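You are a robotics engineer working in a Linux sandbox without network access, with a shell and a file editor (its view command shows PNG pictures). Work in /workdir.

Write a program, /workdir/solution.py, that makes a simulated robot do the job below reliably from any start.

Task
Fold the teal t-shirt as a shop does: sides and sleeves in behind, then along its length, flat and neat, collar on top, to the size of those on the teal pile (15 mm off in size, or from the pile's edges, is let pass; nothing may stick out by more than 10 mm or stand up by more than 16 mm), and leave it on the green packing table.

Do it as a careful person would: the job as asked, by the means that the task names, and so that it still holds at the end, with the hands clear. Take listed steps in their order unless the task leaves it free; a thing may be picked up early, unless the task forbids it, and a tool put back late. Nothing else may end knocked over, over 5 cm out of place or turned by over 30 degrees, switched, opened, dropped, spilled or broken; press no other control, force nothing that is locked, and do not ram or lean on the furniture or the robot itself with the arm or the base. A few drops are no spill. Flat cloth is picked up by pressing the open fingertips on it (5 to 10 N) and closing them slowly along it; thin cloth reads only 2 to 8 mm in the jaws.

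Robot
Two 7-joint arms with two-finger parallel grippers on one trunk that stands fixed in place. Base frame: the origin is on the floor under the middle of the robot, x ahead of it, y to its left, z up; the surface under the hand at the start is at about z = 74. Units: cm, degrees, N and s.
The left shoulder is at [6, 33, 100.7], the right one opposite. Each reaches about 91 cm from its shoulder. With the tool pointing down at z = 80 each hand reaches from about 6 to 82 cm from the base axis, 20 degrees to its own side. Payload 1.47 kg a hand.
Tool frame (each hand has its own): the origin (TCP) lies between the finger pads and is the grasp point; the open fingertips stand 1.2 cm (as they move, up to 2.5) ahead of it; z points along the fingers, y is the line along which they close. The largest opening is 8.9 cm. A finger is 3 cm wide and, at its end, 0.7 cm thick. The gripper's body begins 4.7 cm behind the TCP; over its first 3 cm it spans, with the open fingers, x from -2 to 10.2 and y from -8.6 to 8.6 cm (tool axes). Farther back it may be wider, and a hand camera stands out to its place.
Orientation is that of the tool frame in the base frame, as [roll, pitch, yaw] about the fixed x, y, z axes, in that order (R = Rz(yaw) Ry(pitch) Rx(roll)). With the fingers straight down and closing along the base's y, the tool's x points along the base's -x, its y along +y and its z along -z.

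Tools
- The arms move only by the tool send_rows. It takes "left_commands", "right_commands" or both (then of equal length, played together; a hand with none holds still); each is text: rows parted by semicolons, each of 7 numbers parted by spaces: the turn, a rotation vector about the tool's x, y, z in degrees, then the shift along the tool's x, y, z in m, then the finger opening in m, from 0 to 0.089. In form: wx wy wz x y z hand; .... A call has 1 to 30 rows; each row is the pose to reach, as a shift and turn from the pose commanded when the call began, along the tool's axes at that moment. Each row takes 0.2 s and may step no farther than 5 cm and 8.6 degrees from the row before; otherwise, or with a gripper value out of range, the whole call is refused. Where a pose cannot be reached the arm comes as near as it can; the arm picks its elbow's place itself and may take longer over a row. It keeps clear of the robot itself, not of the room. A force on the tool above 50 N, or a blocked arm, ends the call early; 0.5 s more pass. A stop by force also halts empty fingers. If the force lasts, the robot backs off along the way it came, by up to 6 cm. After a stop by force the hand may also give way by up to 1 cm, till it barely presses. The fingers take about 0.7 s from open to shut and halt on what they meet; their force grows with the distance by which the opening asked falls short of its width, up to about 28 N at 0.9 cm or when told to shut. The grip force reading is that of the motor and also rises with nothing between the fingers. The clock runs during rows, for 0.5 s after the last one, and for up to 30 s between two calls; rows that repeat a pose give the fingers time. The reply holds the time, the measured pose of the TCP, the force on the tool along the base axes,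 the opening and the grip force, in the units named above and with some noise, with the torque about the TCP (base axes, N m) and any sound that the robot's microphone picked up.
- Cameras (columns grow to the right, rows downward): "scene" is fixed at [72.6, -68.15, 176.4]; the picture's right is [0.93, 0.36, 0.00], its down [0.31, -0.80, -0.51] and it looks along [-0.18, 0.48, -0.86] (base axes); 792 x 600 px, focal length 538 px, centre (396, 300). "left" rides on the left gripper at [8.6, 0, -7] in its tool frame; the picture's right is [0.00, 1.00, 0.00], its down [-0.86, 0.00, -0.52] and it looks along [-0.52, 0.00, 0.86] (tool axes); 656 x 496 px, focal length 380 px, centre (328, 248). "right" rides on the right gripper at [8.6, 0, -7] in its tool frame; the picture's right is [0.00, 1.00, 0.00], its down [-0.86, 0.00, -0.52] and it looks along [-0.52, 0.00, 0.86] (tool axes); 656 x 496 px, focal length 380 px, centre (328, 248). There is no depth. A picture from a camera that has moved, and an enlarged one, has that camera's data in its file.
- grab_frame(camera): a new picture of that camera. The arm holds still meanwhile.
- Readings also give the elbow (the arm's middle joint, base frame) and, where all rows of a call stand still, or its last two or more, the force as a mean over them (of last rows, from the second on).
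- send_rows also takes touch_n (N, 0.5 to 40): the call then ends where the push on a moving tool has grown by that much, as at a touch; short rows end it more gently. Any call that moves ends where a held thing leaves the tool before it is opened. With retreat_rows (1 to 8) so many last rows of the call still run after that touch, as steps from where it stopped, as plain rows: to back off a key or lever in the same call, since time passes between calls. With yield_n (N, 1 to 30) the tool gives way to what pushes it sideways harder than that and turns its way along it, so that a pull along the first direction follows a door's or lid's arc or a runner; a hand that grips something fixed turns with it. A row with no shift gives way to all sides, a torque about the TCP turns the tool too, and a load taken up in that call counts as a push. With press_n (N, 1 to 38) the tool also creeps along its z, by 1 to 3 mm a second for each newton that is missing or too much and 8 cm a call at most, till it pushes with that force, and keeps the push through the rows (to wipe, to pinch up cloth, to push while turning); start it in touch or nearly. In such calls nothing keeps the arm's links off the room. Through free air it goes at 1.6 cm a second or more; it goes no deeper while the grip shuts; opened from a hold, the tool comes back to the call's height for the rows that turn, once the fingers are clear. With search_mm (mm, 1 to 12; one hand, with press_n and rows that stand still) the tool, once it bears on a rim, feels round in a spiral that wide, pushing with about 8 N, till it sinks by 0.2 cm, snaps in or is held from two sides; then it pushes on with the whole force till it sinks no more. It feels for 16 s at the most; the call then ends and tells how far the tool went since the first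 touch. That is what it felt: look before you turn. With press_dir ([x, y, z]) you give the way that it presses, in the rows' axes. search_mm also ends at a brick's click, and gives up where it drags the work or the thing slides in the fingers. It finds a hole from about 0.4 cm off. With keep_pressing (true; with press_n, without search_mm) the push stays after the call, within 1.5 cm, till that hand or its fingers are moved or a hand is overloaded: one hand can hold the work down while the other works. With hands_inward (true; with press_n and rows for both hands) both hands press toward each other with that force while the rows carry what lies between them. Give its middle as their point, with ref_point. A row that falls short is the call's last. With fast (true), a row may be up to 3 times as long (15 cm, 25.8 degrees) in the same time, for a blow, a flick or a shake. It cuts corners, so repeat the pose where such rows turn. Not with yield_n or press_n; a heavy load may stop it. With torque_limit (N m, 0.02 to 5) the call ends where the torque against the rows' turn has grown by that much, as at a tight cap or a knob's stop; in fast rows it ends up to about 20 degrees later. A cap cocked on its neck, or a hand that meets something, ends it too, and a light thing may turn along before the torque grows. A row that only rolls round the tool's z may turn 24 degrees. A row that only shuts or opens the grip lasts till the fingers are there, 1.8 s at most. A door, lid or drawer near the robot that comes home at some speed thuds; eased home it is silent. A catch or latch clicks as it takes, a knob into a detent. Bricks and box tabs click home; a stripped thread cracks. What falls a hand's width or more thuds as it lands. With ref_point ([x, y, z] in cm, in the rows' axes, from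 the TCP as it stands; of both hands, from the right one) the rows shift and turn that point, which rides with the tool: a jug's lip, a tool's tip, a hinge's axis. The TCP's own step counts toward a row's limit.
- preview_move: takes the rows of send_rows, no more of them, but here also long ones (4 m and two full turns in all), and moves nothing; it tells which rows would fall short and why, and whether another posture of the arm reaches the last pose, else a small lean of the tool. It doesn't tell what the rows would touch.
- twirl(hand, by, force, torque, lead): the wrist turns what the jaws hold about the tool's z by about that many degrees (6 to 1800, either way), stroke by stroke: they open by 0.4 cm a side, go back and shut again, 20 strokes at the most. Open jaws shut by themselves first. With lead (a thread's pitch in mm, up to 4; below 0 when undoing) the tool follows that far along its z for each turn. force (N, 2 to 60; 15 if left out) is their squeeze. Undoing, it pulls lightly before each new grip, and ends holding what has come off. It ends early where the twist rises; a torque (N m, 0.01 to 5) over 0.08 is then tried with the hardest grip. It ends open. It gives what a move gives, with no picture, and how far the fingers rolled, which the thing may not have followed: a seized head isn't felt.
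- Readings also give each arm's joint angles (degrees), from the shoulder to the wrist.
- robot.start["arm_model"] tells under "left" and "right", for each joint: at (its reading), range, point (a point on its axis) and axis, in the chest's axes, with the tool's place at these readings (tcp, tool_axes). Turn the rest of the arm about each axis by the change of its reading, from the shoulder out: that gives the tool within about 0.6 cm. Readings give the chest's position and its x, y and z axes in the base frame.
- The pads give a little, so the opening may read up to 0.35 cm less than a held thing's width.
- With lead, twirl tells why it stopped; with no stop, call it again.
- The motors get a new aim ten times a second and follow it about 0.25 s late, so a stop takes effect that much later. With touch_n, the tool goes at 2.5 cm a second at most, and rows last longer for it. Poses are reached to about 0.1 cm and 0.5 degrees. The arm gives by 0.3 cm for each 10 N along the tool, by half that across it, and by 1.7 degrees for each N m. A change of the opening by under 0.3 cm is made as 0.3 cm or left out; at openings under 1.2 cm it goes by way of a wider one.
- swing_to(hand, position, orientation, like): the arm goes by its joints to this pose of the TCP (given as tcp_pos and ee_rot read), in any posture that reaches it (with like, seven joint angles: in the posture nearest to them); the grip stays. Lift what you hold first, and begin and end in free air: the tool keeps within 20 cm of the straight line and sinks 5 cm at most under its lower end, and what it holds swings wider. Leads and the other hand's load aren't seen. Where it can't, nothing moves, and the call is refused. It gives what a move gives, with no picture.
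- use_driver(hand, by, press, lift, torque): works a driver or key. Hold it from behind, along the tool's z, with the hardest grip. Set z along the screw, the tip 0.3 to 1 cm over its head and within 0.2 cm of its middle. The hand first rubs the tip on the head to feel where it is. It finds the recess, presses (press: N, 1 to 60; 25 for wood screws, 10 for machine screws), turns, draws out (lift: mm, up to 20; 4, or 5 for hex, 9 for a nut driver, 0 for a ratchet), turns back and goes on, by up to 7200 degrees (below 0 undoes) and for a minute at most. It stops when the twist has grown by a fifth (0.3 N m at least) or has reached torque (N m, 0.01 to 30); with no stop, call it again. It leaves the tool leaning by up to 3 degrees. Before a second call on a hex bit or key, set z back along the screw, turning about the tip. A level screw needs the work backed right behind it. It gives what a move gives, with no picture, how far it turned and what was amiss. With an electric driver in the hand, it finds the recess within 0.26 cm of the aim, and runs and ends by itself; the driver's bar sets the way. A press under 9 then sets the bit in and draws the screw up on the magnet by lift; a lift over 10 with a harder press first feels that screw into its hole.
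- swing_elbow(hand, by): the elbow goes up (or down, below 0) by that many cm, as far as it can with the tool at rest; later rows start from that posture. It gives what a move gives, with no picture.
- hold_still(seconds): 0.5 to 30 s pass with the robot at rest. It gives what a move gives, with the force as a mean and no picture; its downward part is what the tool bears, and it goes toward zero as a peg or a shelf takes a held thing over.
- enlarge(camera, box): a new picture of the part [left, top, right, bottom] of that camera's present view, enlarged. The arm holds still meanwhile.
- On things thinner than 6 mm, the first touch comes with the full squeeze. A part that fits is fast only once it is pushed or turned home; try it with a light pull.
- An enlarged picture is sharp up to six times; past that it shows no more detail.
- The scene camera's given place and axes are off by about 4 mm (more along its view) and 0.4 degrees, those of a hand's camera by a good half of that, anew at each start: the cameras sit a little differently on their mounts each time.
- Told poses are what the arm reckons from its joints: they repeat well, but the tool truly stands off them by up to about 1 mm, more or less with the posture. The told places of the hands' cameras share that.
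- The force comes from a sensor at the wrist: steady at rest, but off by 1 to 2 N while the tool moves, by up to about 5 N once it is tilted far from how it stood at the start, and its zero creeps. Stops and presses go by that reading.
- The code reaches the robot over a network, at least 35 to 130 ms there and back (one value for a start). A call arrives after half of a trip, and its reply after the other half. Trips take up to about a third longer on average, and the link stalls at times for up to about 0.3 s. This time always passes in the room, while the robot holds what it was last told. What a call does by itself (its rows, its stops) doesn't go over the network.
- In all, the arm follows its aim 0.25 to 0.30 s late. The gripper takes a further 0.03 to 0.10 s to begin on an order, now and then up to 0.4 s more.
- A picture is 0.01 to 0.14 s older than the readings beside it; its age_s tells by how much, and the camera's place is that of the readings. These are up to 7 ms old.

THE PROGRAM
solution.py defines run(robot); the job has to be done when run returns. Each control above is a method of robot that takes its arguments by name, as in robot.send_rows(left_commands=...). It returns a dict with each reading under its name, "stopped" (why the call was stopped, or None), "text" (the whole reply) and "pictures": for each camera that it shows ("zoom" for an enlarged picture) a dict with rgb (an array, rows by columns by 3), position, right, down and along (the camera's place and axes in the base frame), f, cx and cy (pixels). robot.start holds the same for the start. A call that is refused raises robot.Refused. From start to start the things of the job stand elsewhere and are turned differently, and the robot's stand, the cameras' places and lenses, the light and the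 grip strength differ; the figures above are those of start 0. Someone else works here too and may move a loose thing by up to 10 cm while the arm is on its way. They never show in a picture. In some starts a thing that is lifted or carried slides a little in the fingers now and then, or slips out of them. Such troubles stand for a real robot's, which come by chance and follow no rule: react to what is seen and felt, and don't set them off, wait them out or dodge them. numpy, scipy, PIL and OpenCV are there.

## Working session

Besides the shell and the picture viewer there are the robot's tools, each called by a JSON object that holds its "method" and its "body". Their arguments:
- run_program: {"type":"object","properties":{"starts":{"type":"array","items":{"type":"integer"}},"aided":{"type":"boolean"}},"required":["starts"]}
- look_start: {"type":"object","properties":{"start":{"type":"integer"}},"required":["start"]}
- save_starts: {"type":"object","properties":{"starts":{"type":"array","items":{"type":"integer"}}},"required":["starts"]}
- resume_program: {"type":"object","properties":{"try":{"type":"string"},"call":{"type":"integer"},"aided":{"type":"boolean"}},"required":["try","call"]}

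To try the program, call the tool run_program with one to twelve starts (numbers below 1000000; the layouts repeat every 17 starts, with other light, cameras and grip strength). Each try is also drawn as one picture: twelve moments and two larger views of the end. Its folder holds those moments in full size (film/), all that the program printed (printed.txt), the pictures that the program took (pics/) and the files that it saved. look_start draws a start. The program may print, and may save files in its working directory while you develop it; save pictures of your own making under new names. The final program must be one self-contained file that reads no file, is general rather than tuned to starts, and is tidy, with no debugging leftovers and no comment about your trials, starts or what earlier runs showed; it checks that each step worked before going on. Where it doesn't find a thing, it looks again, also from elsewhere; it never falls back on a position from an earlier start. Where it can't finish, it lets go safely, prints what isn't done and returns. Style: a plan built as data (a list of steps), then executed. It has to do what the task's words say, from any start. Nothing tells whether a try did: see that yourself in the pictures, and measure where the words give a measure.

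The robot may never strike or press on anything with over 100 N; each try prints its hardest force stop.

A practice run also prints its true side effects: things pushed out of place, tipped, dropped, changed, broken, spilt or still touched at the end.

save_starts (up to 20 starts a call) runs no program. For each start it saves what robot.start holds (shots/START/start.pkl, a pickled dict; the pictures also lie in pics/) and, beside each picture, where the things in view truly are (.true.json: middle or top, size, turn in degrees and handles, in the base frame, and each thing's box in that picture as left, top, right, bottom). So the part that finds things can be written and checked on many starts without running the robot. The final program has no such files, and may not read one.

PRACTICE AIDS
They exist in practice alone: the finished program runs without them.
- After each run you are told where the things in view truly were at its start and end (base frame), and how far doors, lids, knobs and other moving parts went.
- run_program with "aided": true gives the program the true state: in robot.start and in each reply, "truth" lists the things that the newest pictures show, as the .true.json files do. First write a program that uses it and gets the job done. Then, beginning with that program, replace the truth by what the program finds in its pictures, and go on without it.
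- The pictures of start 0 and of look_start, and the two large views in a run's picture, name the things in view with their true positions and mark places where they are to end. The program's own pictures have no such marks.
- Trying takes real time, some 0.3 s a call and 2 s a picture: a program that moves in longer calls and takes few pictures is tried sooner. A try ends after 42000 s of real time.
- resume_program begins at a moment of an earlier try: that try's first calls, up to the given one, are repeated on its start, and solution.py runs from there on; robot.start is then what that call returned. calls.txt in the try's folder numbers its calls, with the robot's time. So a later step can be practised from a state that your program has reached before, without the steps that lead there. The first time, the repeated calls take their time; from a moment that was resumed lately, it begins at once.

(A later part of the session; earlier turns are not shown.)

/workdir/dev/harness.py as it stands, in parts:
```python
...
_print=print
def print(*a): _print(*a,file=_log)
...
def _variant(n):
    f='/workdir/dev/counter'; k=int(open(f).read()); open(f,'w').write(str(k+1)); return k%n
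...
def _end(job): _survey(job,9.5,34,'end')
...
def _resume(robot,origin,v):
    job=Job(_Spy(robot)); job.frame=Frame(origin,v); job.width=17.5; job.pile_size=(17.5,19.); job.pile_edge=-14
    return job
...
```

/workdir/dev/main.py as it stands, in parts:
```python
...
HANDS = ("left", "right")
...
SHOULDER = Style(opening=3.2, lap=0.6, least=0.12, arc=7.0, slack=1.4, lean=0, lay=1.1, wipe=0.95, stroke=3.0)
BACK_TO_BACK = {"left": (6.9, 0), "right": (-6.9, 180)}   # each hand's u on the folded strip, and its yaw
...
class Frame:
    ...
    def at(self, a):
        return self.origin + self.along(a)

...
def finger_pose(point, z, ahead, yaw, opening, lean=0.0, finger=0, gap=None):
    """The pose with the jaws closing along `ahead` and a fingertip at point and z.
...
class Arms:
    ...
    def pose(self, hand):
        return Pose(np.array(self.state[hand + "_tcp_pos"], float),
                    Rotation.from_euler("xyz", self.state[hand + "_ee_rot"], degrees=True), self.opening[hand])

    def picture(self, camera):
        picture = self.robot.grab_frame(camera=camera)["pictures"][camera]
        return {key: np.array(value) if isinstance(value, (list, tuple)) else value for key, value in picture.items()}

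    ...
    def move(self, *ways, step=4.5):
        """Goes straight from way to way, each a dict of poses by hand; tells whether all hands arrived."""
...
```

View /workdir/pics/end.png

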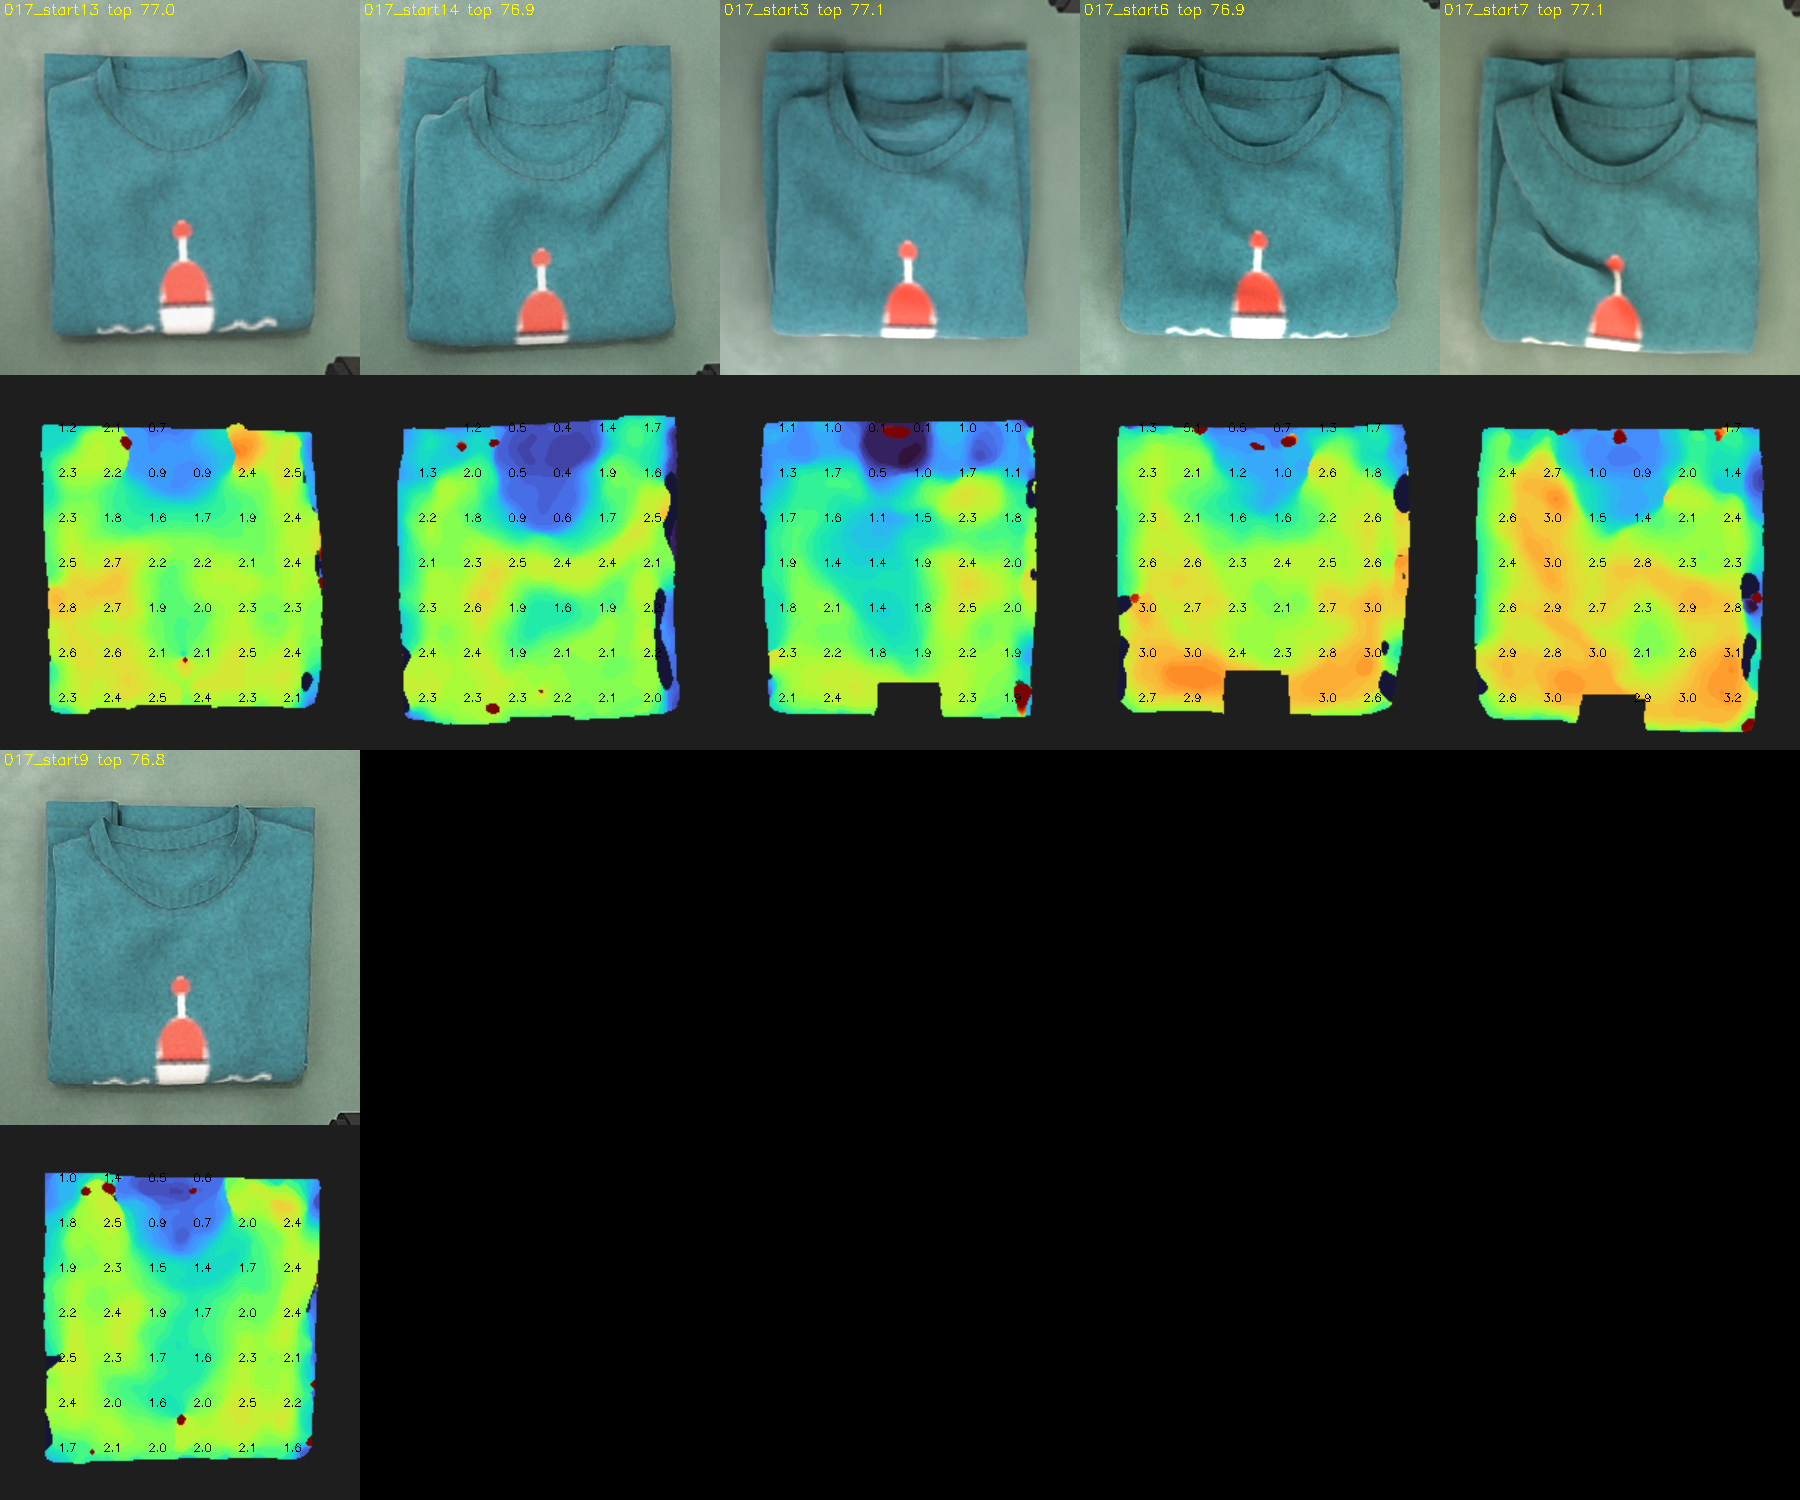

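View /workdir/pics/strip.png

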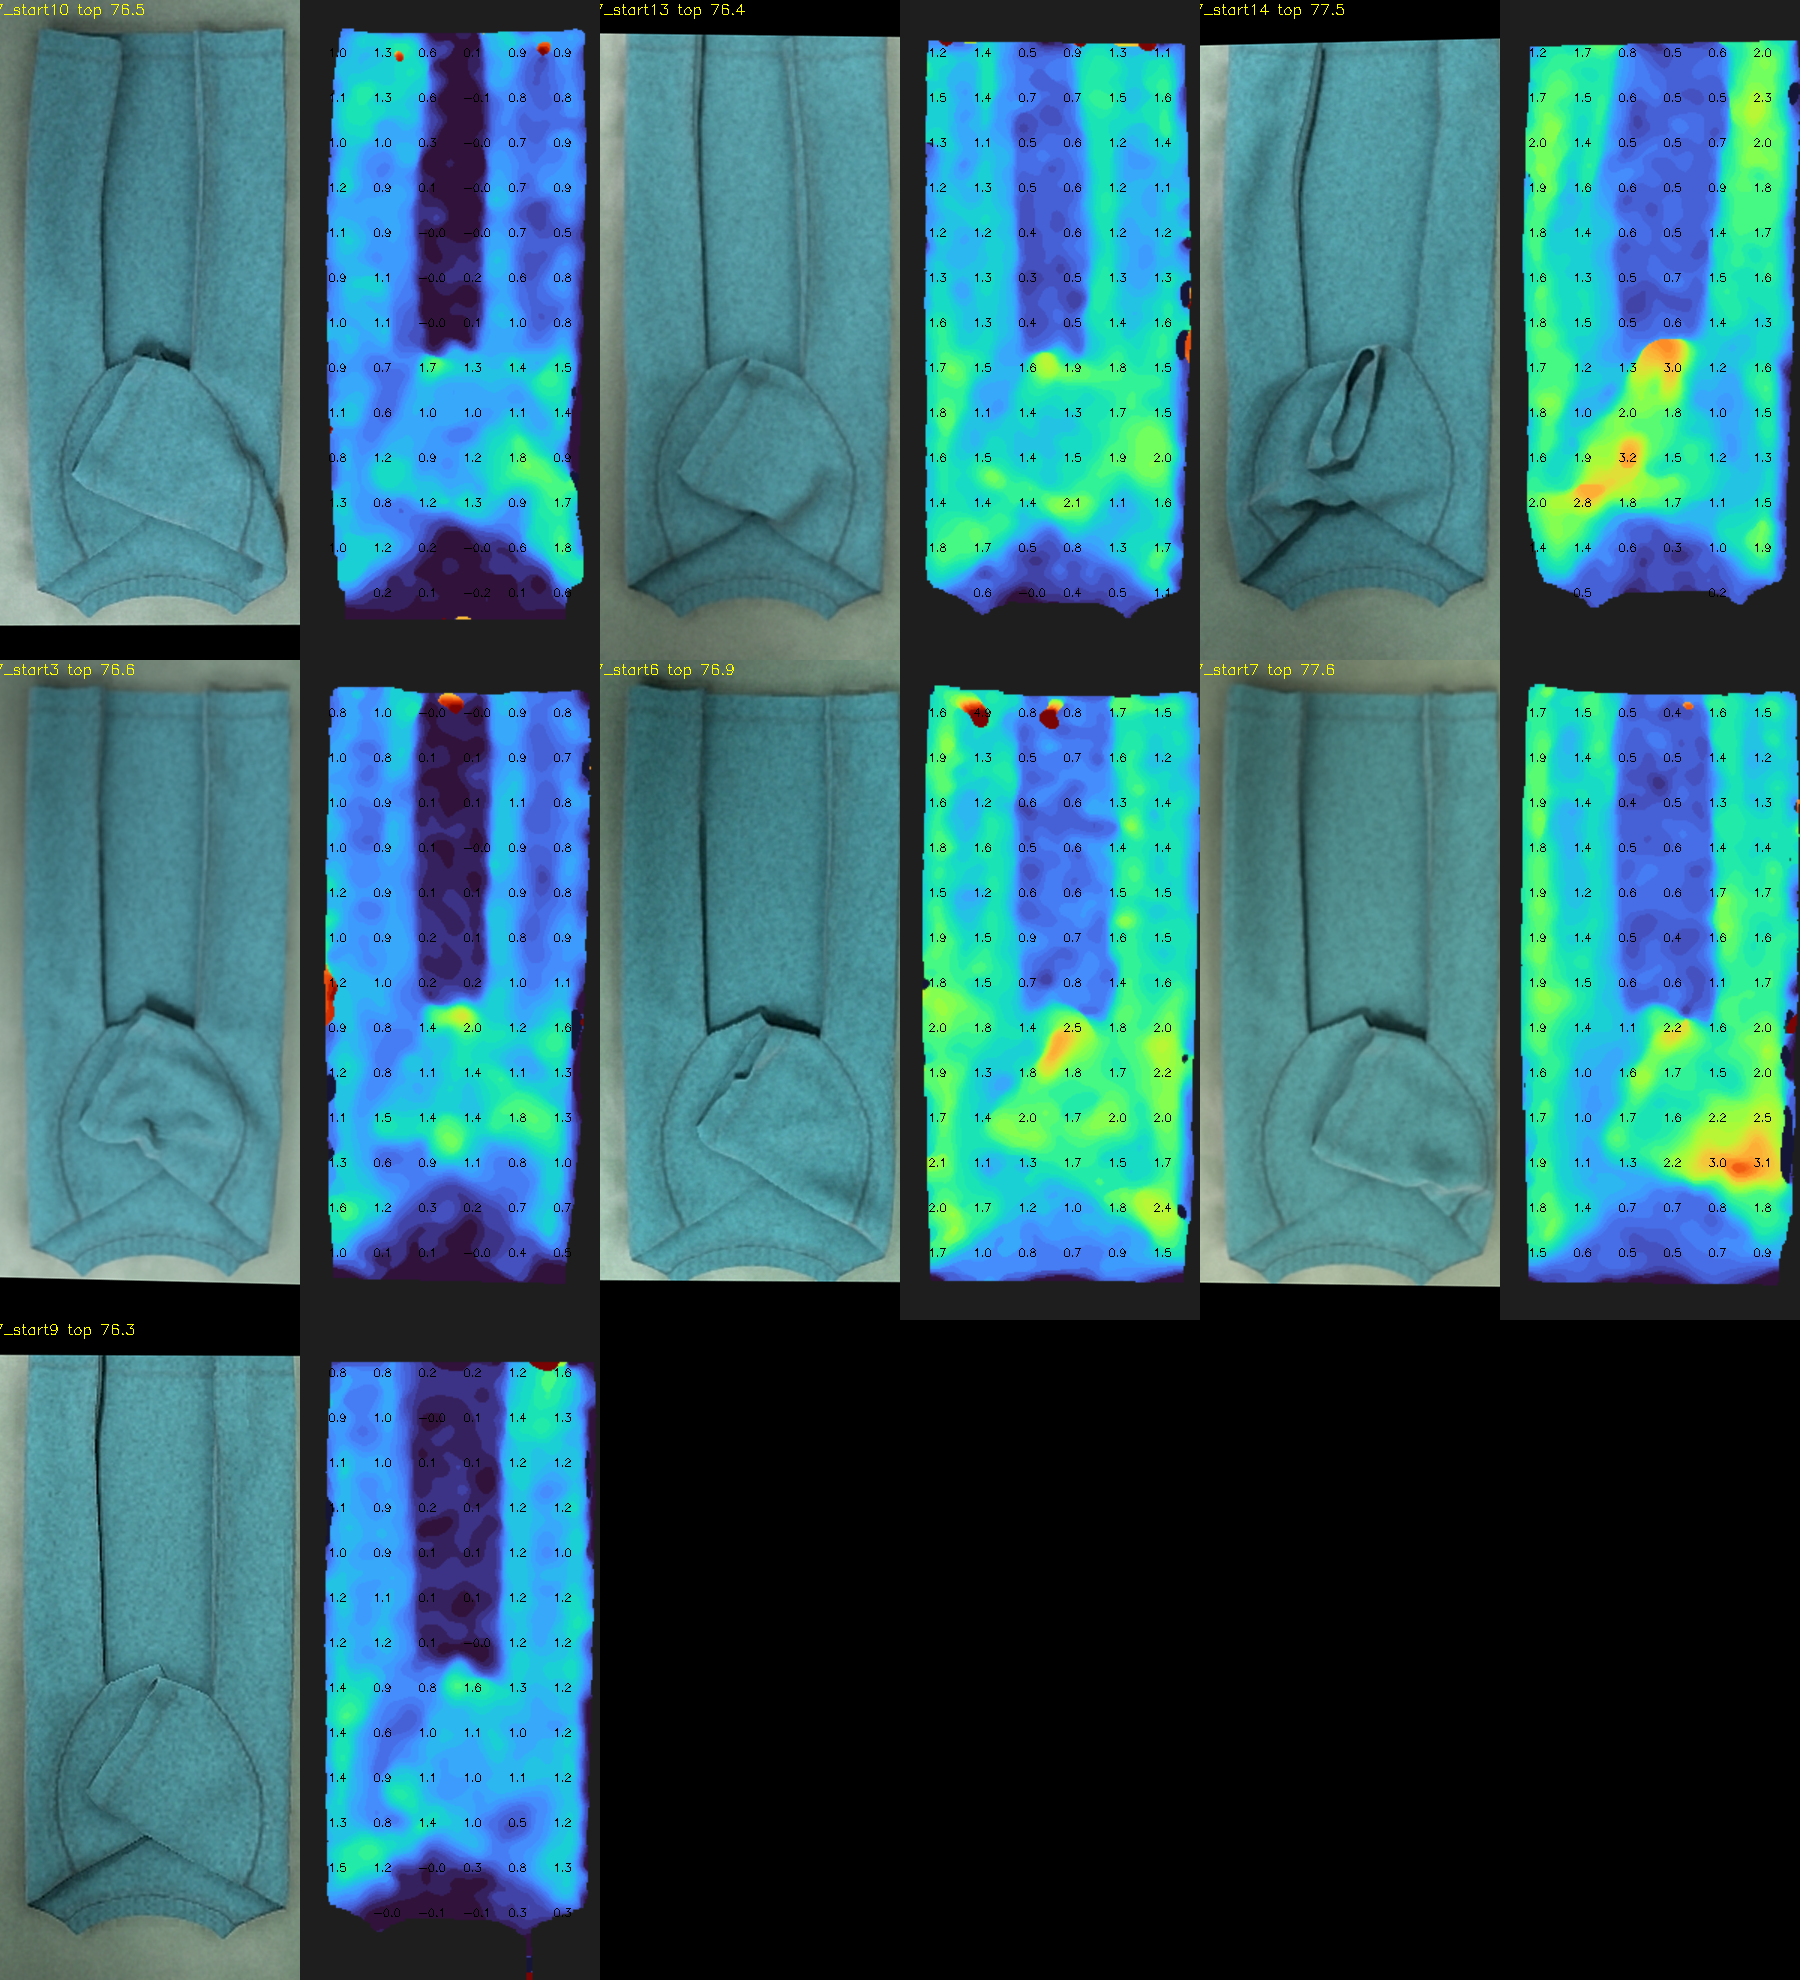

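```bash
cd /workdir && for s in 13 9 6 3 7 14; do echo "== $s"; awk '/OUT near/{n++} n>=2' runs/017_start$s/log.txt | grep -A2 "pinch<take\|carry<\|release<" | grep -v "^--\|grab\|shift" | sed 's/ q .*//; s/real=[0-9]*//' | tr -s ' ' | paste -sd' ' | sed 's/ #/\n#/g' | tail -4 | cut -c1-230; done; grep TRUTH runs/017_start13/log.txt | cut -c1-330; cat runs/017_start3/calls.txt | tail -22 | cut -c1-100
```

```text
== 13
#50 pinch<take t=71.6   l [48.82, -3.96, 76.94] [180, 0, 0] F [-0.8, -2.1, 7.6] gap 0.48 gf 27.1  r [35.02, -3.73, 76.92] [-180, 0, -180] F [0.6, -2.0, 6.6] gap 0.28 gf 7.4
#51 carry<lift t=72.5   l [48.9, -3.39, 77.77] [-180, 0, 0] F [0.0, 0.4, 0.4] gap 0.48 gf 27.9  r [34.87, -3.73, 77.88] [180, 0, -180] F [0.0, 0.2, -0.2] gap 0.28 gf 7.1
#52 carry<fold t=77.3   l [48.53, 25.23, 78.74] [180, 0, 1] F [0.0, 0.0, 0.8] gap 0.48 gf 27.9  r [34.64, 25.04, 78.74] [180, 0, -179] F [0.1, 0.0, 0.9] gap 0.23 gf 6.7
#53 release<fold t=79.8   l [48.66, 30.52, 83.03] [180, 0, 0] F [0.0, -0.2, 0.2] gap 2.97 gf 0.1  r [34.76, 30.41, 83.02] [-180, 0, -180] F [0.1, -0.1, 0.6] gap 2.97 gf 0.0
== 9
#52 pinch<take t=75.5   l [48.65, -4.04, 76.93] [180, 0, 0] F [-0.3, -2.2, 5.6] gap 0.61 gf 7.7  r [34.73, -3.67, 76.9] [180, 0, 179] F [0.6, -2.2, 7.4] gap 0.32 gf 5.3
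#53 carry<lift t=76.8   l [48.55, -3.31, 77.73] [180, 0, 0] F [-0.1, -0.1, 0.1] gap 0.47 gf 27.2  r [34.61, -3.66, 77.91] [-180, 0, 180] F [-0.1, 0.2, 0.2] gap 0.29 gf 3.6
#54 carry<fold t=81.5   l [48.69, 24.53, 78.96] [-180, 0, 0] F [-0.4, -0.1, 0.6] gap 0.47 gf 27.0  r [34.77, 24.77, 78.77] [-180, 0, 180] F [0.1, 0.5, 0.6] gap 0.29 gf 4.0
#55 release<fold t=83.8   l [48.77, 29.96, 83.03] [-180, 0, 0] F [0.3, -0.2, -0.5] gap 2.96 gf 0.1  r [34.86, 29.98, 82.86] [180, 0, 180] F [-0.3, 0.1, -1.0] gap 2.96 gf 0.1
== 6
#50 pinch<take t=76.7   l [48.83, 27.54, 76.86] [-180, 0, 0] F [-1.8, 2.7, 8.4] gap 0.35 gf 5.0  r [34.79, 28.06, 76.91] [180, 0, 179] F [0.4, 1.6, 7.0] gap 0.64 gf 4.3
#51 carry<lift t=77.7   l [48.63, 27.27, 77.86] [180, 0, 0] F [-0.7, 0.0, -0.4] gap 0.32 gf 3.9  r [34.65, 27.35, 77.61] [-180, 0, 179] F [0.4, 0.3, 0.2] gap 0.55 gf 3.4
#52 carry<fold t=82.3   l [48.61, -0.43, 78.79] [180, 0, 0] F [-0.6, -0.2, 0.1] gap 0.32 gf 2.8  r [34.56, -0.47, 78.87] [180, 0, 180] F [0.2, 0.0, 1.1] gap 0.61 gf 3.9
#53 release<fold t=84.4   l [48.53, -5.57, 82.98] [-180, 0, 0] F [-0.1, -0.3, -0.5] gap 3.04 gf 0.0  r [34.43, -5.84, 82.93] [180, 0, 179] F [-0.3, -0.2, 0.1] gap 3.04 gf 0.1
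== 3
#55 pinch<take t=78.5   l [48.54, 26.93, 76.85] [180, 0, 0] F [-0.7, 2.4, 7.0] gap 0.39 gf 4.0
#56 carry<lift t=79.9   l [48.29, 26.67, 77.85] [-180, 0, 0] F [0.1, 0.0, -0.1] gap 0.2 gf 28.1  r [34.59, 27.08, 77.63] [-180, 0, 180] F [0.1, 0.2, 0.2] gap 0.48 gf 28.5
#57 carry<fold t=84.6   l [48.13, -0.61, 78.69] [-180, 0, 0] F [-0.4, -0.3, 1.1] gap 0.2 gf 27.6  r [34.41, -0.9, 78.76] [180, 0, 179] F [0.3, 0.0, 0.8] gap 0.48 gf 27.9
#58 release<fold t=86.7   l [48.14, -5.82, 82.97] [-180, 0, 0] F [0.0, 0.1, -0.2] gap 3.05 gf 0.1  r [34.38, -6.17, 83.03] [180, 0, 179] F [-0.1, 0.5, 0.1] gap 3.0 gf 0.1
== 7
#50 pinch<take t=70.4   l [49.16, 27.28, 76.91] [-180, 0, 0] F [-1.2, 2.5, 8.3] gap 0.48 gf 2.3  r [35.11, 28.17, 76.96] [179, 0, 179] F [0.9, 2.5, 5.9] gap 0.59 gf 6.2
#51 carry<lift t=71.7   l [49.02, 26.98, 77.93] [-180, 0, -1] F [-0.4, 0.2, 0.4] gap 0.2 gf 21.9  r [35.01, 27.51, 77.64] [-180, 0, 180] F [-0.2, 0.1, 0.0] gap 0.53 gf 3.3
#52 carry<fold t=76.7   l [48.82, -0.29, 78.89] [-180, 0, 0] F [-0.7, 0.1, 1.1] gap 0.2 gf 21.7  r [34.76, -0.73, 78.84] [-180, 0, 180] F [0.1, 0.3, 0.3] gap 0.53 gf 3.7
#53 release<fold t=78.8   l [48.81, -5.6, 83.01] [180, 0, -1] F [-0.6, 0.1, -0.1] gap 2.96 gf 0.0  r [34.73, -6.18, 82.99] [180, 0, 179] F [-0.2, -0.1, 0.0] gap 2.99 gf 0.0
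== 14
#50 pinch<take t=75.3   l [48.3, -3.37, 76.94] [180, 0, -2] F [-0.2, -1.9, 5.4] gap 0.55 gf 4.6  r [34.93, -2.36, 76.89] [-180, 0, 178] F [0.5, -2.7, 7.6] gap 0.35 gf 3.9
#51 carry<lift t=76.6   l [48.2, -2.8, 77.78] [180, 1, -2] F [-0.3, 0.3, 0.0] gap 0.53 gf 3.4  r [34.64, -2.54, 77.8] [180, 0, 178] F [0.1, 0.4, -0.3] gap 0.2 gf 26.2
#52 carry<fold t=81.2   l [49.31, 24.79, 78.88] [-180, 0, -2] F [-0.4, 0.1, 1.4] gap 0.53 gf 4.6  r [35.75, 25.21, 78.79] [180, 0, 178] F [0.4, 0.5, 0.2] gap 0.2 gf 25.5
#53 release<fold t=83.5   l [49.52, 30.32, 82.98] [180, 0, -2] F [0.0, 0.3, 0.0] gap 3.05 gf 0.0  r [35.97, 30.47, 82.91] [-180, 0, 178] F [-0.1, 0.1, -0.9] gap 3.0 gf 0.1
TRUTH {'top_z': 74.8, 'own_corners': [[31.2, 31.9, 74.2], [61.3, 34.1, 74.3], [71.4, 4.1, 74.3], [25.5, 0.8, 74.3]], 'neck': [49.0, -5.4, 74.2], 'corners': [[31.2, 31.9, 74.2], [25.5, 0.8, 74.3], [71.4, 4.1, 74.3], [61.3, 34.1, 74.3]]}
TRUTH {'top_z': 75.9, 'own_corners': [[36.9, 30.6, 75.7], [56.8, 30.7, 74.3], [64.4, 0.1, 74.2], [45.4, 1.1, 75.4]], 'neck': [41.2, -7.4, 74.2], 'corners': [[32.4, 30.9, 74.2], [32.6, -6.4, 74.8], [64.4, 0.1, 74.2], [56.8, 30.7, 74.3]]}
TRUTH strip {'top_z': 76.4, 'own_corners': [[37.4, 30.8, 75.7], [43.8, 30.2, 75.5], [37.4, 0.7, 75.9], [45.9, 1.2, 75.0]], 'neck': [41.8, -7.2, 74.2], 'corners': [[32.9, 31.1, 74.2], [33.2, -6.3, 74.9], [50.1, -6.4, 75.1], [50.2, 30.8, 74.4]]}
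TRUTH {'top_z': 76.4, 'own_corners': [[37.4, 30.8, 75.7], [43.8, 30.2, 75.5], [37.4, 0.7, 75.9], [45.9, 1.2, 75.0]], 'neck': [41.8, -7.2, 74.2], 'corners': [[32.9, 31.1, 74.2], [33.2, -6.3, 74.9], [50.1, -6.4, 75.1], [50.2, 30.8, 74.4]]}
TRUTH end {'top_z': 77.0, 'own_corners': [[36.8, 30.5, 75.2], [44.5, 29.9, 75.0], [37.0, 22.3, 74.9], [45.8, 22.3, 75.4]], 'neck': [41.2, 29.7, 74.6], 'corners': [[32.3, 30.7, 75.2], [33.0, 12.0, 75.7], [50.8, 12.5, 74.8], [50.3, 30.5, 74.2]]}
47 67.1 s grab_frame
48 67.2 s grab_frame
49 69.4 s send_rows
50 71.8 s send_rows
51 73.2 s send_rows
52 74.6 s send_rows
53 74.6 s grab_frame
54 76.1 s send_rows
55 78.5 s send_rows
56 79.9 s send_rows
57 84.6 s send_rows
58 86.7 s send_rows
59 88.5 s send_rows
60 90.5 s send_rows
61 92.5 s send_rows
62 93.7 s send_rows
63 95.6 s swing_to
64 99.4 s swing_to
65 100.7 s send_rows
66 100.7 s grab_frame
67 102.2 s send_rows
68 102.2 s grab_frame
```

```bash
cd /workdir && cat dev/mont.py; ls runs/017_start3/pics | tr '\n' ' '; ls runs/017_start3/film; ls runs/017_start7/film
```

```text
import sys,glob,os
from PIL import Image, ImageDraw
# mont.py cols width run:idx,idx ...   (idx = order among the program's pictures; negative from the end; none = all)
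cols=int(sys.argv[1]); w=int(sys.argv[2]); fs=[]
for a in sys.argv[3:]:
    r,_,ids=a.partition(':')
    runs=sorted(glob.glob(f'/workdir/runs/{r}')) or sorted(glob.glob(f'/workdir/runs/{r}*'))
    for run in runs:
        al=[f for f in sorted(glob.glob(f'{run}/pics/*.png')) if '/000_' not in f]
        for i in (ids.split(',') if ids else range(len(al))):
            try: fs.append(al[int(i)])
            except ValueError: fs.append(sorted(glob.glob(f'{run}/{i}'))[0])
            except IndexError: fs.append(None)
h=int(w*.757); W=Image.new('RGB',(w*cols,h*((len(fs)+cols-1)//cols)))
for j,f in enumerate(fs):
    if not f: continue
    im=Image.open(f).convert('RGB'); k=min(w/im.width,h/im.height); im=im.resize((int(im.width*k),int(im.height*k)),Image.LANCZOS); ImageDraw.Draw(im).text((4,4),f.split('/')[3]+' '+os.path.basename(f),fill=(255,255,0)); W.paste(im,((j%cols)*w,(j//cols)*h))
W.save('/workdir/pics/m.png'); print(W.size)
000_left.json 000_left.png 000_right.json 000_right.png 000_scene.json 000_scene.png 003_right.json 003_right.png 005_right.json 005_right.png 008_right.json 008_right.png 010_right.json 010_right.png 014_left.json 014_left.png 016_left.json 016_left.png 017_right.json 017_right.png 032_left.json 032_left.png 034_left.json 034_left.png 035_right.json 035_right.png 048_left.json 048_left.png 050_left.json 050_left.png 053_left.json 053_left.png 058_left.json 058_left.png 059_right.json 059_right.png 065_left.json 065_left.png 082_left.json 082_left.png 085_left.json 085_left.png 00_0s.png
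01_12s.png
02_18s.png
03_29s.png
04_41s.png
05_48s.png
06_59s.png
07_66s.png
08_79s.png
09_90s.png
10_96s.png
11_102s.png
00_0s.png
01_6s.png
02_20s.png
03_28s.png
04_40s.png
05_47s.png
06_58s.png
07_64s.png
08_77s.png
09_83s.png
10_94s.png
11_94s.png
```

```bash
cd /workdir && cat > dev/e11.py <<'E'
def run(robot):
    job=_resume(robot,(41.7,-6.9),(0,1)); A=job.arms
    for h in HANDS: A.opening[h]=0.
    s=SHOULDER; ahead=np.array([0,-1.]); 
    pts={}
    for h in HANDS:
        p=A.pose(h); pts[h]=p.position[:2]+ahead*.2
    def pics():
        for h in HANDS: A.picture(h)
        t=A.robot.truth
        if t: print('T',t['neck'],t['top_z'])
    pics()
    path=[(-0.4, s.lay + 0.1, 2.0), (-0.3, (s.lay + s.wipe) / 2, 3.0),*[(s.stroke * share, s.wipe, 3.0) for share in (0.25, 0.62, 1.0)],(s.stroke + 0.6, s.wipe + 1.3, 3.0), (s.stroke + 0.6, s.wipe + 4.5, 3.0)]
    W=[{h:finger_pose(pts[h]+ahead*f,75.2+z,ahead,BACK_TO_BACK[h][1],o,0,finger=-1) for h in HANDS} for f,z,o in path]
    for part in (W[:2],W[2:4],W[4:5],W[5:]):
        A.move(*part); pics()
E
cat dev/main.py dev/harness.py dev/e11.py > solution.py
```

```text
(no output)
```

{"method": "resume_program", "body": {"try": "runs/017_start7", "call": 52, "aided": true}}

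```text
start 7: the program ran to its end; ended at 81 s after 14 calls; force stops 0; side effects: none; picture: runs/018_start7/film.png
truly, at the start (base frame, cm): green packing table top [52.5, 8.0, 74.0], turned 90.0 degrees; teal t-shirt middle [47.7, 13.5, 74.2], its own corners (two of the hem, then the upper outer ends) [[62.6, -7.1, 74.2], [32.5, -6.9, 74.3], [24.7, 23.8, 74.3], [70.8, 23.4, 74.3]], the middle of its top edge [47.8, 31.5, 74.2], 100% lying open; folded teal t-shirt middle [33.8, -23.4, 77.0], turned -88.0 degrees; folded teal t-shirt middle [34.4, -22.9, 75.0], turned -90.0 degrees; white laundry tub middle [71.0, -24.7, 78.2], turned -90.0 degrees
truly, at the end (base frame, cm): green packing table top [52.5, 8.0, 74.0], turned 90.0 degrees; teal t-shirt middle [42.0, 4.3, 75.3], its own corners (two of the hem, then the upper outer ends) [[46.3, -6.6, 75.6], [37.8, -6.2, 75.8], [46.5, 3.8, 75.8], [40.0, 5.3, 74.5]], the middle of its top edge [41.5, -3.4, 74.9], 30% lying open; folded teal t-shirt middle [33.8, -23.4, 77.0], turned -88.0 degrees; folded teal t-shirt middle [34.4, -22.9, 75.0], turned -90.0 degrees; white laundry tub middle [71.0, -24.7, 78.2], turned -90.0 degrees
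```

{"method": "resume_program", "body": {"try": "runs/017_start6", "call": 52, "aided": true}}

```text
start 6: the program ran to its end; ended at 88 s after 14 calls; force stops 0; side effects: none; picture: runs/019_start6/film.png
truly, at the start (base frame, cm): green packing table top [52.4, 8.0, 74.0], turned 90.0 degrees; teal t-shirt middle [47.7, 13.5, 74.2], its own corners (two of the hem, then the upper outer ends) [[63.6, -6.3, 74.2], [33.5, -7.6, 74.3], [24.2, 22.6, 74.3], [70.2, 24.6, 74.3]], the middle of its top edge [46.9, 31.5, 74.2], 100% lying open; folded teal t-shirt middle [39.7, -23.3, 77.0], turned -85.0 degrees; folded teal t-shirt middle [40.3, -22.7, 75.0], turned -88.0 degrees
truly, at the end (base frame, cm): green packing table top [52.4, 8.0, 74.0], turned 90.0 degrees; teal t-shirt middle [41.7, 3.7, 75.1], its own corners (two of the hem, then the upper outer ends) [[46.6, -6.5, 75.4], [36.7, -6.4, 75.7], [46.3, 3.0, 75.3], [37.9, 2.6, 74.5]], the middle of its top edge [41.5, -5.0, 74.8], 30% lying open; folded teal t-shirt middle [39.7, -23.3, 77.0], turned -85.0 degrees; folded teal t-shirt middle [40.3, -22.7, 75.0], turned -88.0 degrees; white laundry tub middle [68.3, -29.2, 78.2], turned -91.0 degrees
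```

```bash
cd /workdir; grep "^T " runs/018_start7/log.txt runs/019_start6/log.txt; python3 dev/mont.py 4 480 018_start7:0,1,2,3,6,7,8,9 019_start6:0,1,2,3,6,7,8,9
```

```text
runs/018_start7/log.txt:T [41.1, 1.1, 76.7] 77.8
runs/018_start7/log.txt:T [41.3, 0.9, 76.6] 77.7
runs/018_start7/log.txt:T [41.4, -2.6, 76.3] 77.7
runs/018_start7/log.txt:T [41.5, -3.3, 75.1] 77.7
runs/018_start7/log.txt:T [41.5, -3.4, 74.9] 77.7
runs/019_start6/log.txt:T [41.5, 1.0, 76.8] 77.8
runs/019_start6/log.txt:T [41.4, 0.9, 76.5] 77.4
runs/019_start6/log.txt:T [41.4, -1.3, 77.0] 77.9
runs/019_start6/log.txt:T [41.3, -3.4, 76.7] 78.0
runs/019_start6/log.txt:T [41.5, -5.0, 74.8] 77.4
(1920, 1452)
```

View /workdir/pics/m.png

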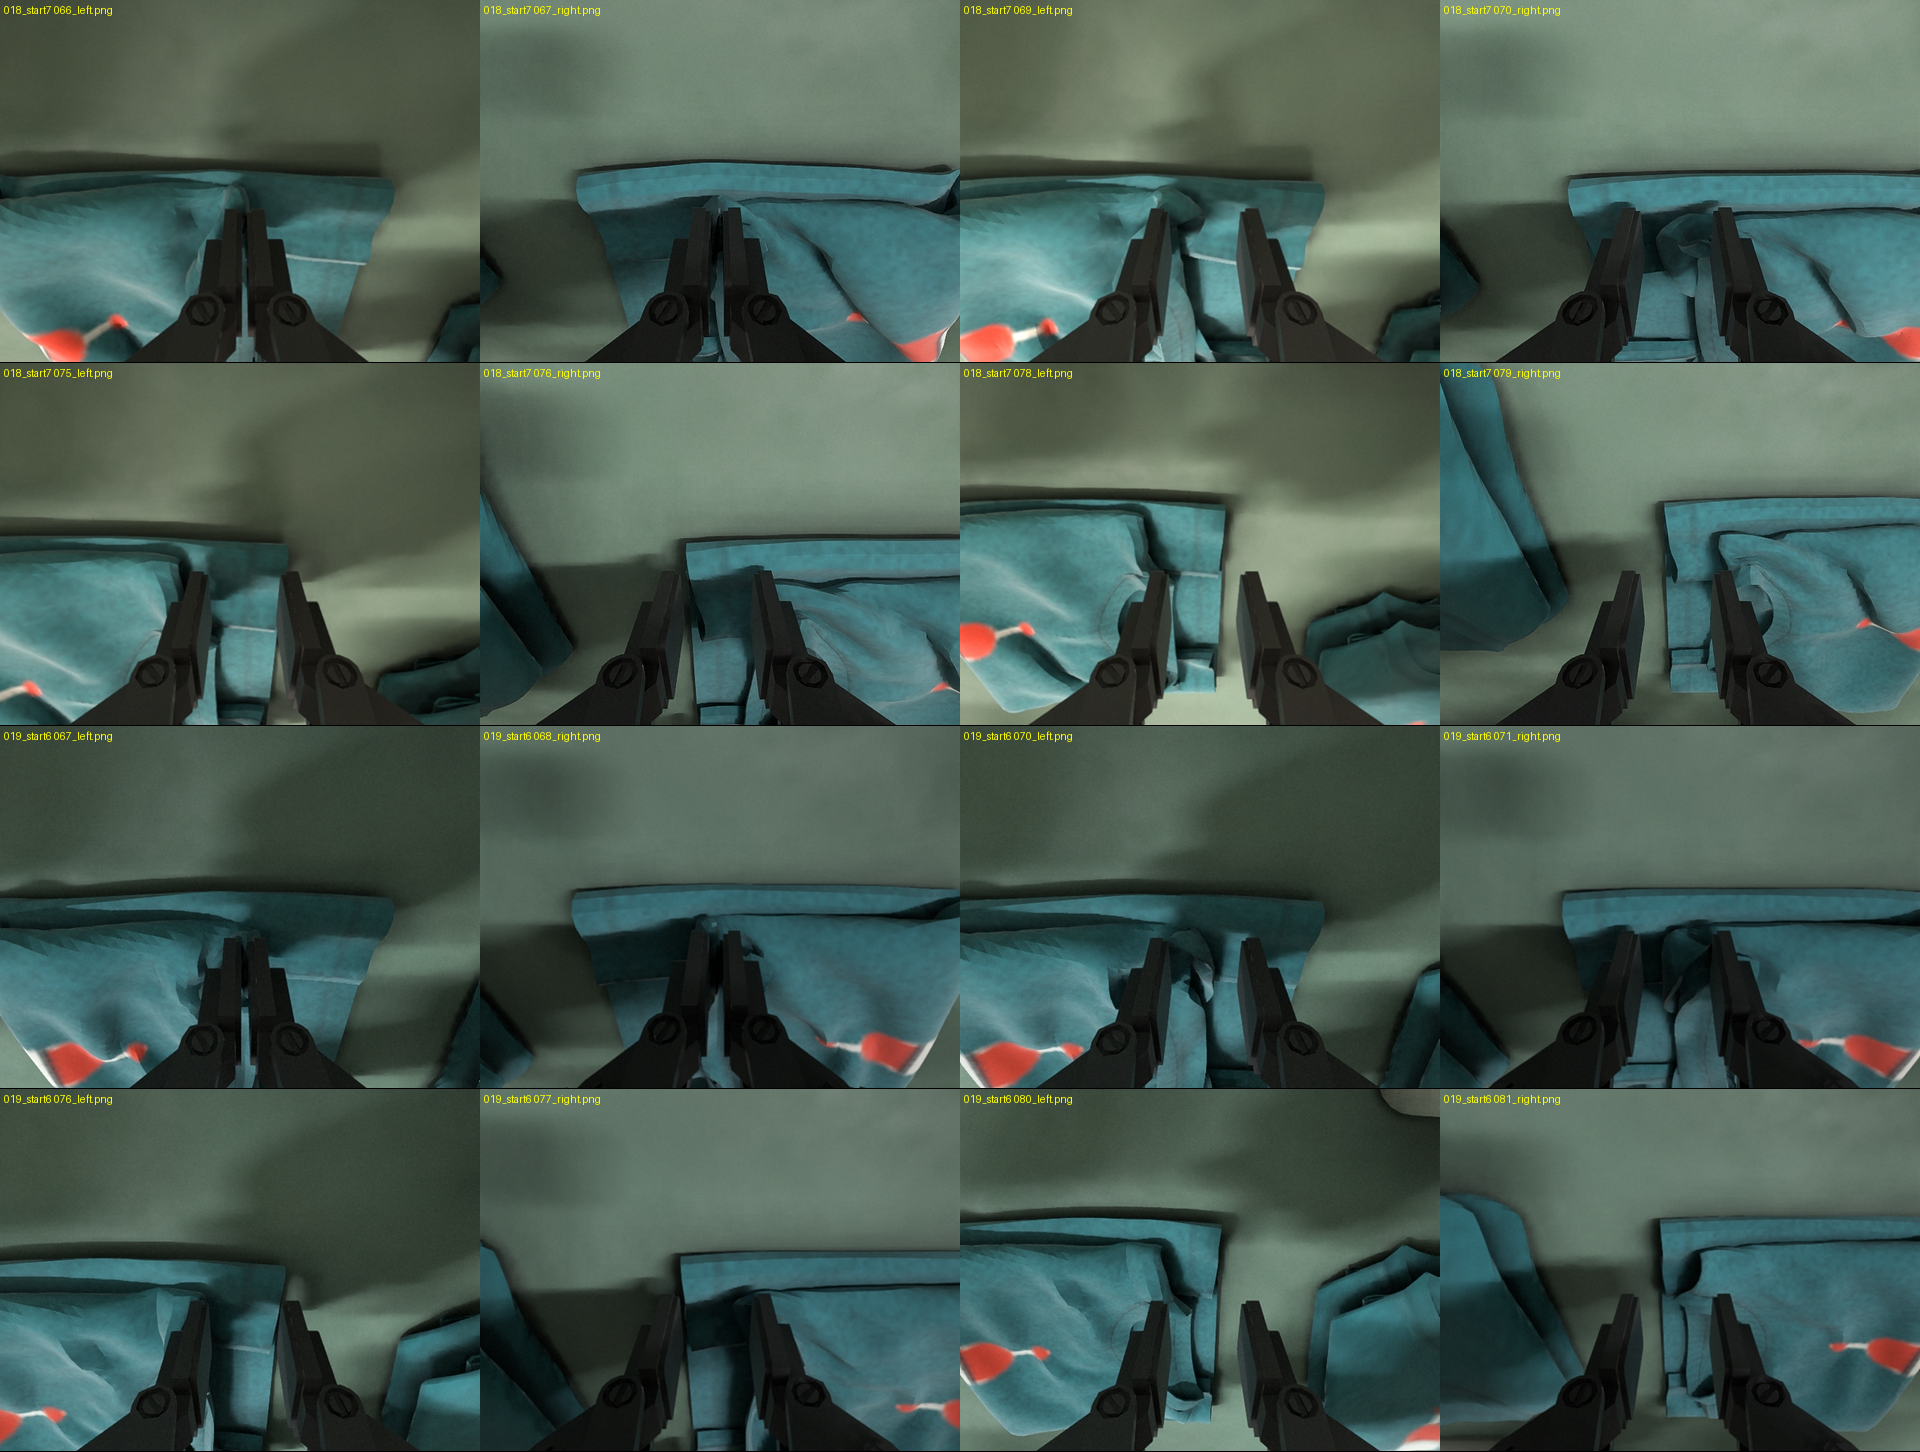

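```bash
cd /workdir && cat > dev/e12.py <<'E'
def _release_here(job,ahead):
    A=job.arms; s=SHOULDER
    for h in HANDS: A.opening[h]=0.
    pts={h:A.pose(h).position[:2]+ahead*.2 for h in HANDS}
    path=[(-0.4, s.lay + 0.1, 2.0), (-0.3, (s.lay + s.wipe) / 2, 3.0),*[(s.stroke * share, s.wipe, 3.0) for share in (0.25, 0.62, 1.0)],(s.stroke + 0.6, s.wipe + 1.3, 3.0), (s.stroke + 0.6, s.wipe + 4.5, 3.0)]
    A.move(*[{h:finger_pose(pts[h]+ahead*f,75.2+z,ahead,BACK_TO_BACK[h][1],o,0,finger=-1) for h in HANDS} for f,z,o in path])
def _inspect(job,tag):
    A=job.arms; F=job.frame
    A.move({h:finger_pose(F.at((u*1.15,3)),86,F.v,y,8.9) for h,(u,y) in BACK_TO_BACK.items()})
    ps={h:A.picture(h) for h in HANDS}; t=A.robot.truth
    import pickle; pickle.dump((ps,F.origin,F.v,t),open(f'insp_{tag}.pkl','wb'))
    if t: print('T',tag,'neck',t['neck'],'top',t['top_z'],'hem',t['own_corners'][:2],'c',t['corners'])
def _slide(job,v,z,by,op,uu=6.3,press=None):
    A=job.arms; F=job.frame
    P=lambda v,z:{h:finger_pose(F.at((np.sign(u)*uu,v)),z,F.v,y,op) for h,(u,y) in BACK_TO_BACK.items()}
    A.move(P(v,79),P(v,76.8),P(v,z),P(v,z))
    A.move(*[P(v-by*k/3,z) for k in (1,2,3,3)])
    A.move(P(v-by,76.8),P(v-by,79))
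def run(robot):
    k=_variant(3); _print('variant',k)
    job=_resume(robot,(41.9,-7.0),(0,1)); _release_here(job,np.array([0,-1.])); _inspect(job,0)
    v,z,op=[(6.5,75.3,2.4),(6,74.9,1.3),(5.5,75.6,0.)][k]
    _slide(job,v,z,1.0,op); _inspect(job,1)
    _slide(job,v-.7,z,1.0,op); _inspect(job,2)
    _end(job)
E
echo 0 > dev/counter; cat dev/main.py dev/harness.py dev/e12.py > solution.py
```

```text
(no output)
```

{"method": "resume_program", "body": {"try": "runs/017_start7", "call": 52, "aided": true}}

```text
start 7: the program ran to its end; ended at 98 s after 22 calls; force stops 0; side effects: none; picture: runs/020_start7/film.png
truly, at the start (base frame, cm): green packing table top [52.5, 8.0, 74.0], turned 90.0 degrees; teal t-shirt middle [47.7, 13.5, 74.2], its own corners (two of the hem, then the upper outer ends) [[62.6, -7.1, 74.2], [32.5, -6.9, 74.3], [24.7, 23.8, 74.3], [70.8, 23.4, 74.3]], the middle of its top edge [47.8, 31.5, 74.2], 100% lying open; folded teal t-shirt middle [33.8, -23.4, 77.0], turned -88.0 degrees; folded teal t-shirt middle [34.4, -22.9, 75.0], turned -90.0 degrees; white laundry tub middle [71.0, -24.7, 78.2], turned -90.0 degrees
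truly, at the end (base frame, cm): green packing table top [52.5, 8.0, 74.0], turned 90.0 degrees; teal t-shirt middle [42.0, 2.7, 75.2], its own corners (two of the hem, then the upper outer ends) [[46.5, -8.2, 75.6], [37.8, -7.9, 75.8], [46.5, 2.2, 75.7], [39.9, 3.7, 74.5]], the middle of its top edge [41.5, -5.2, 74.6], 30% lying open; folded teal t-shirt middle [33.8, -23.4, 77.0], turned -88.0 degrees; folded teal t-shirt middle [34.4, -22.9, 75.0], turned -90.0 degrees; white laundry tub middle [71.0, -24.7, 78.2], turned -90.0 degrees
variant 0
```

{"method": "resume_program", "body": {"try": "runs/017_start7", "call": 52, "aided": true}}

```text
start 7: the program ran to its end; ended at 98 s after 22 calls; force stops 0; side effects: none; picture: runs/021_start7/film.png
truly, at the start (base frame, cm): green packing table top [52.5, 8.0, 74.0], turned 90.0 degrees; teal t-shirt middle [47.7, 13.5, 74.2], its own corners (two of the hem, then the upper outer ends) [[62.6, -7.1, 74.2], [32.5, -6.9, 74.3], [24.7, 23.8, 74.3], [70.8, 23.4, 74.3]], the middle of its top edge [47.8, 31.5, 74.2], 100% lying open; folded teal t-shirt middle [33.8, -23.4, 77.0], turned -88.0 degrees; folded teal t-shirt middle [34.4, -22.9, 75.0], turned -90.0 degrees; white laundry tub middle [71.0, -24.7, 78.2], turned -90.0 degrees
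truly, at the end (base frame, cm): green packing table top [52.5, 8.0, 74.0], turned 90.0 degrees; teal t-shirt middle [42.1, 2.6, 75.2], its own corners (two of the hem, then the upper outer ends) [[46.5, -8.2, 75.6], [37.9, -7.8, 75.8], [46.6, 2.1, 75.7], [40.1, 3.7, 74.5]], the middle of its top edge [41.6, -5.2, 74.6], 30% lying open; folded teal t-shirt middle [33.8, -23.4, 77.0], turned -88.0 degrees; folded teal t-shirt middle [34.4, -22.9, 75.0], turned -90.0 degrees; white laundry tub middle [71.0, -24.7, 78.2], turned -90.0 degrees
variant 1
```

{"method": "resume_program", "body": {"try": "runs/017_start7", "call": 52, "aided": true}}

```text
start 7: the program ran to its end; ended at 98 s after 22 calls; force stops 0; side effects: none; picture: runs/022_start7/film.png
truly, at the start (base frame, cm): green packing table top [52.5, 8.0, 74.0], turned 90.0 degrees; teal t-shirt middle [47.7, 13.5, 74.2], its own corners (two of the hem, then the upper outer ends) [[62.6, -7.1, 74.2], [32.5, -6.9, 74.3], [24.7, 23.8, 74.3], [70.8, 23.4, 74.3]], the middle of its top edge [47.8, 31.5, 74.2], 100% lying open; folded teal t-shirt middle [33.8, -23.4, 77.0], turned -88.0 degrees; folded teal t-shirt middle [34.4, -22.9, 75.0], turned -90.0 degrees; white laundry tub middle [71.0, -24.7, 78.2], turned -90.0 degrees
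truly, at the end (base frame, cm): green packing table top [52.5, 8.0, 74.0], turned 90.0 degrees; teal t-shirt middle [41.9, 4.3, 75.2], its own corners (two of the hem, then the upper outer ends) [[46.3, -6.6, 75.6], [37.7, -6.3, 75.8], [46.5, 3.8, 75.8], [40.0, 5.3, 74.5]], the middle of its top edge [41.6, -3.5, 74.6], 30% lying open; folded teal t-shirt middle [33.8, -23.4, 77.0], turned -88.0 degrees; folded teal t-shirt middle [34.4, -22.9, 75.0], turned -90.0 degrees; white laundry tub middle [71.0, -24.7, 78.2], turned -90.0 degrees
variant 2
```

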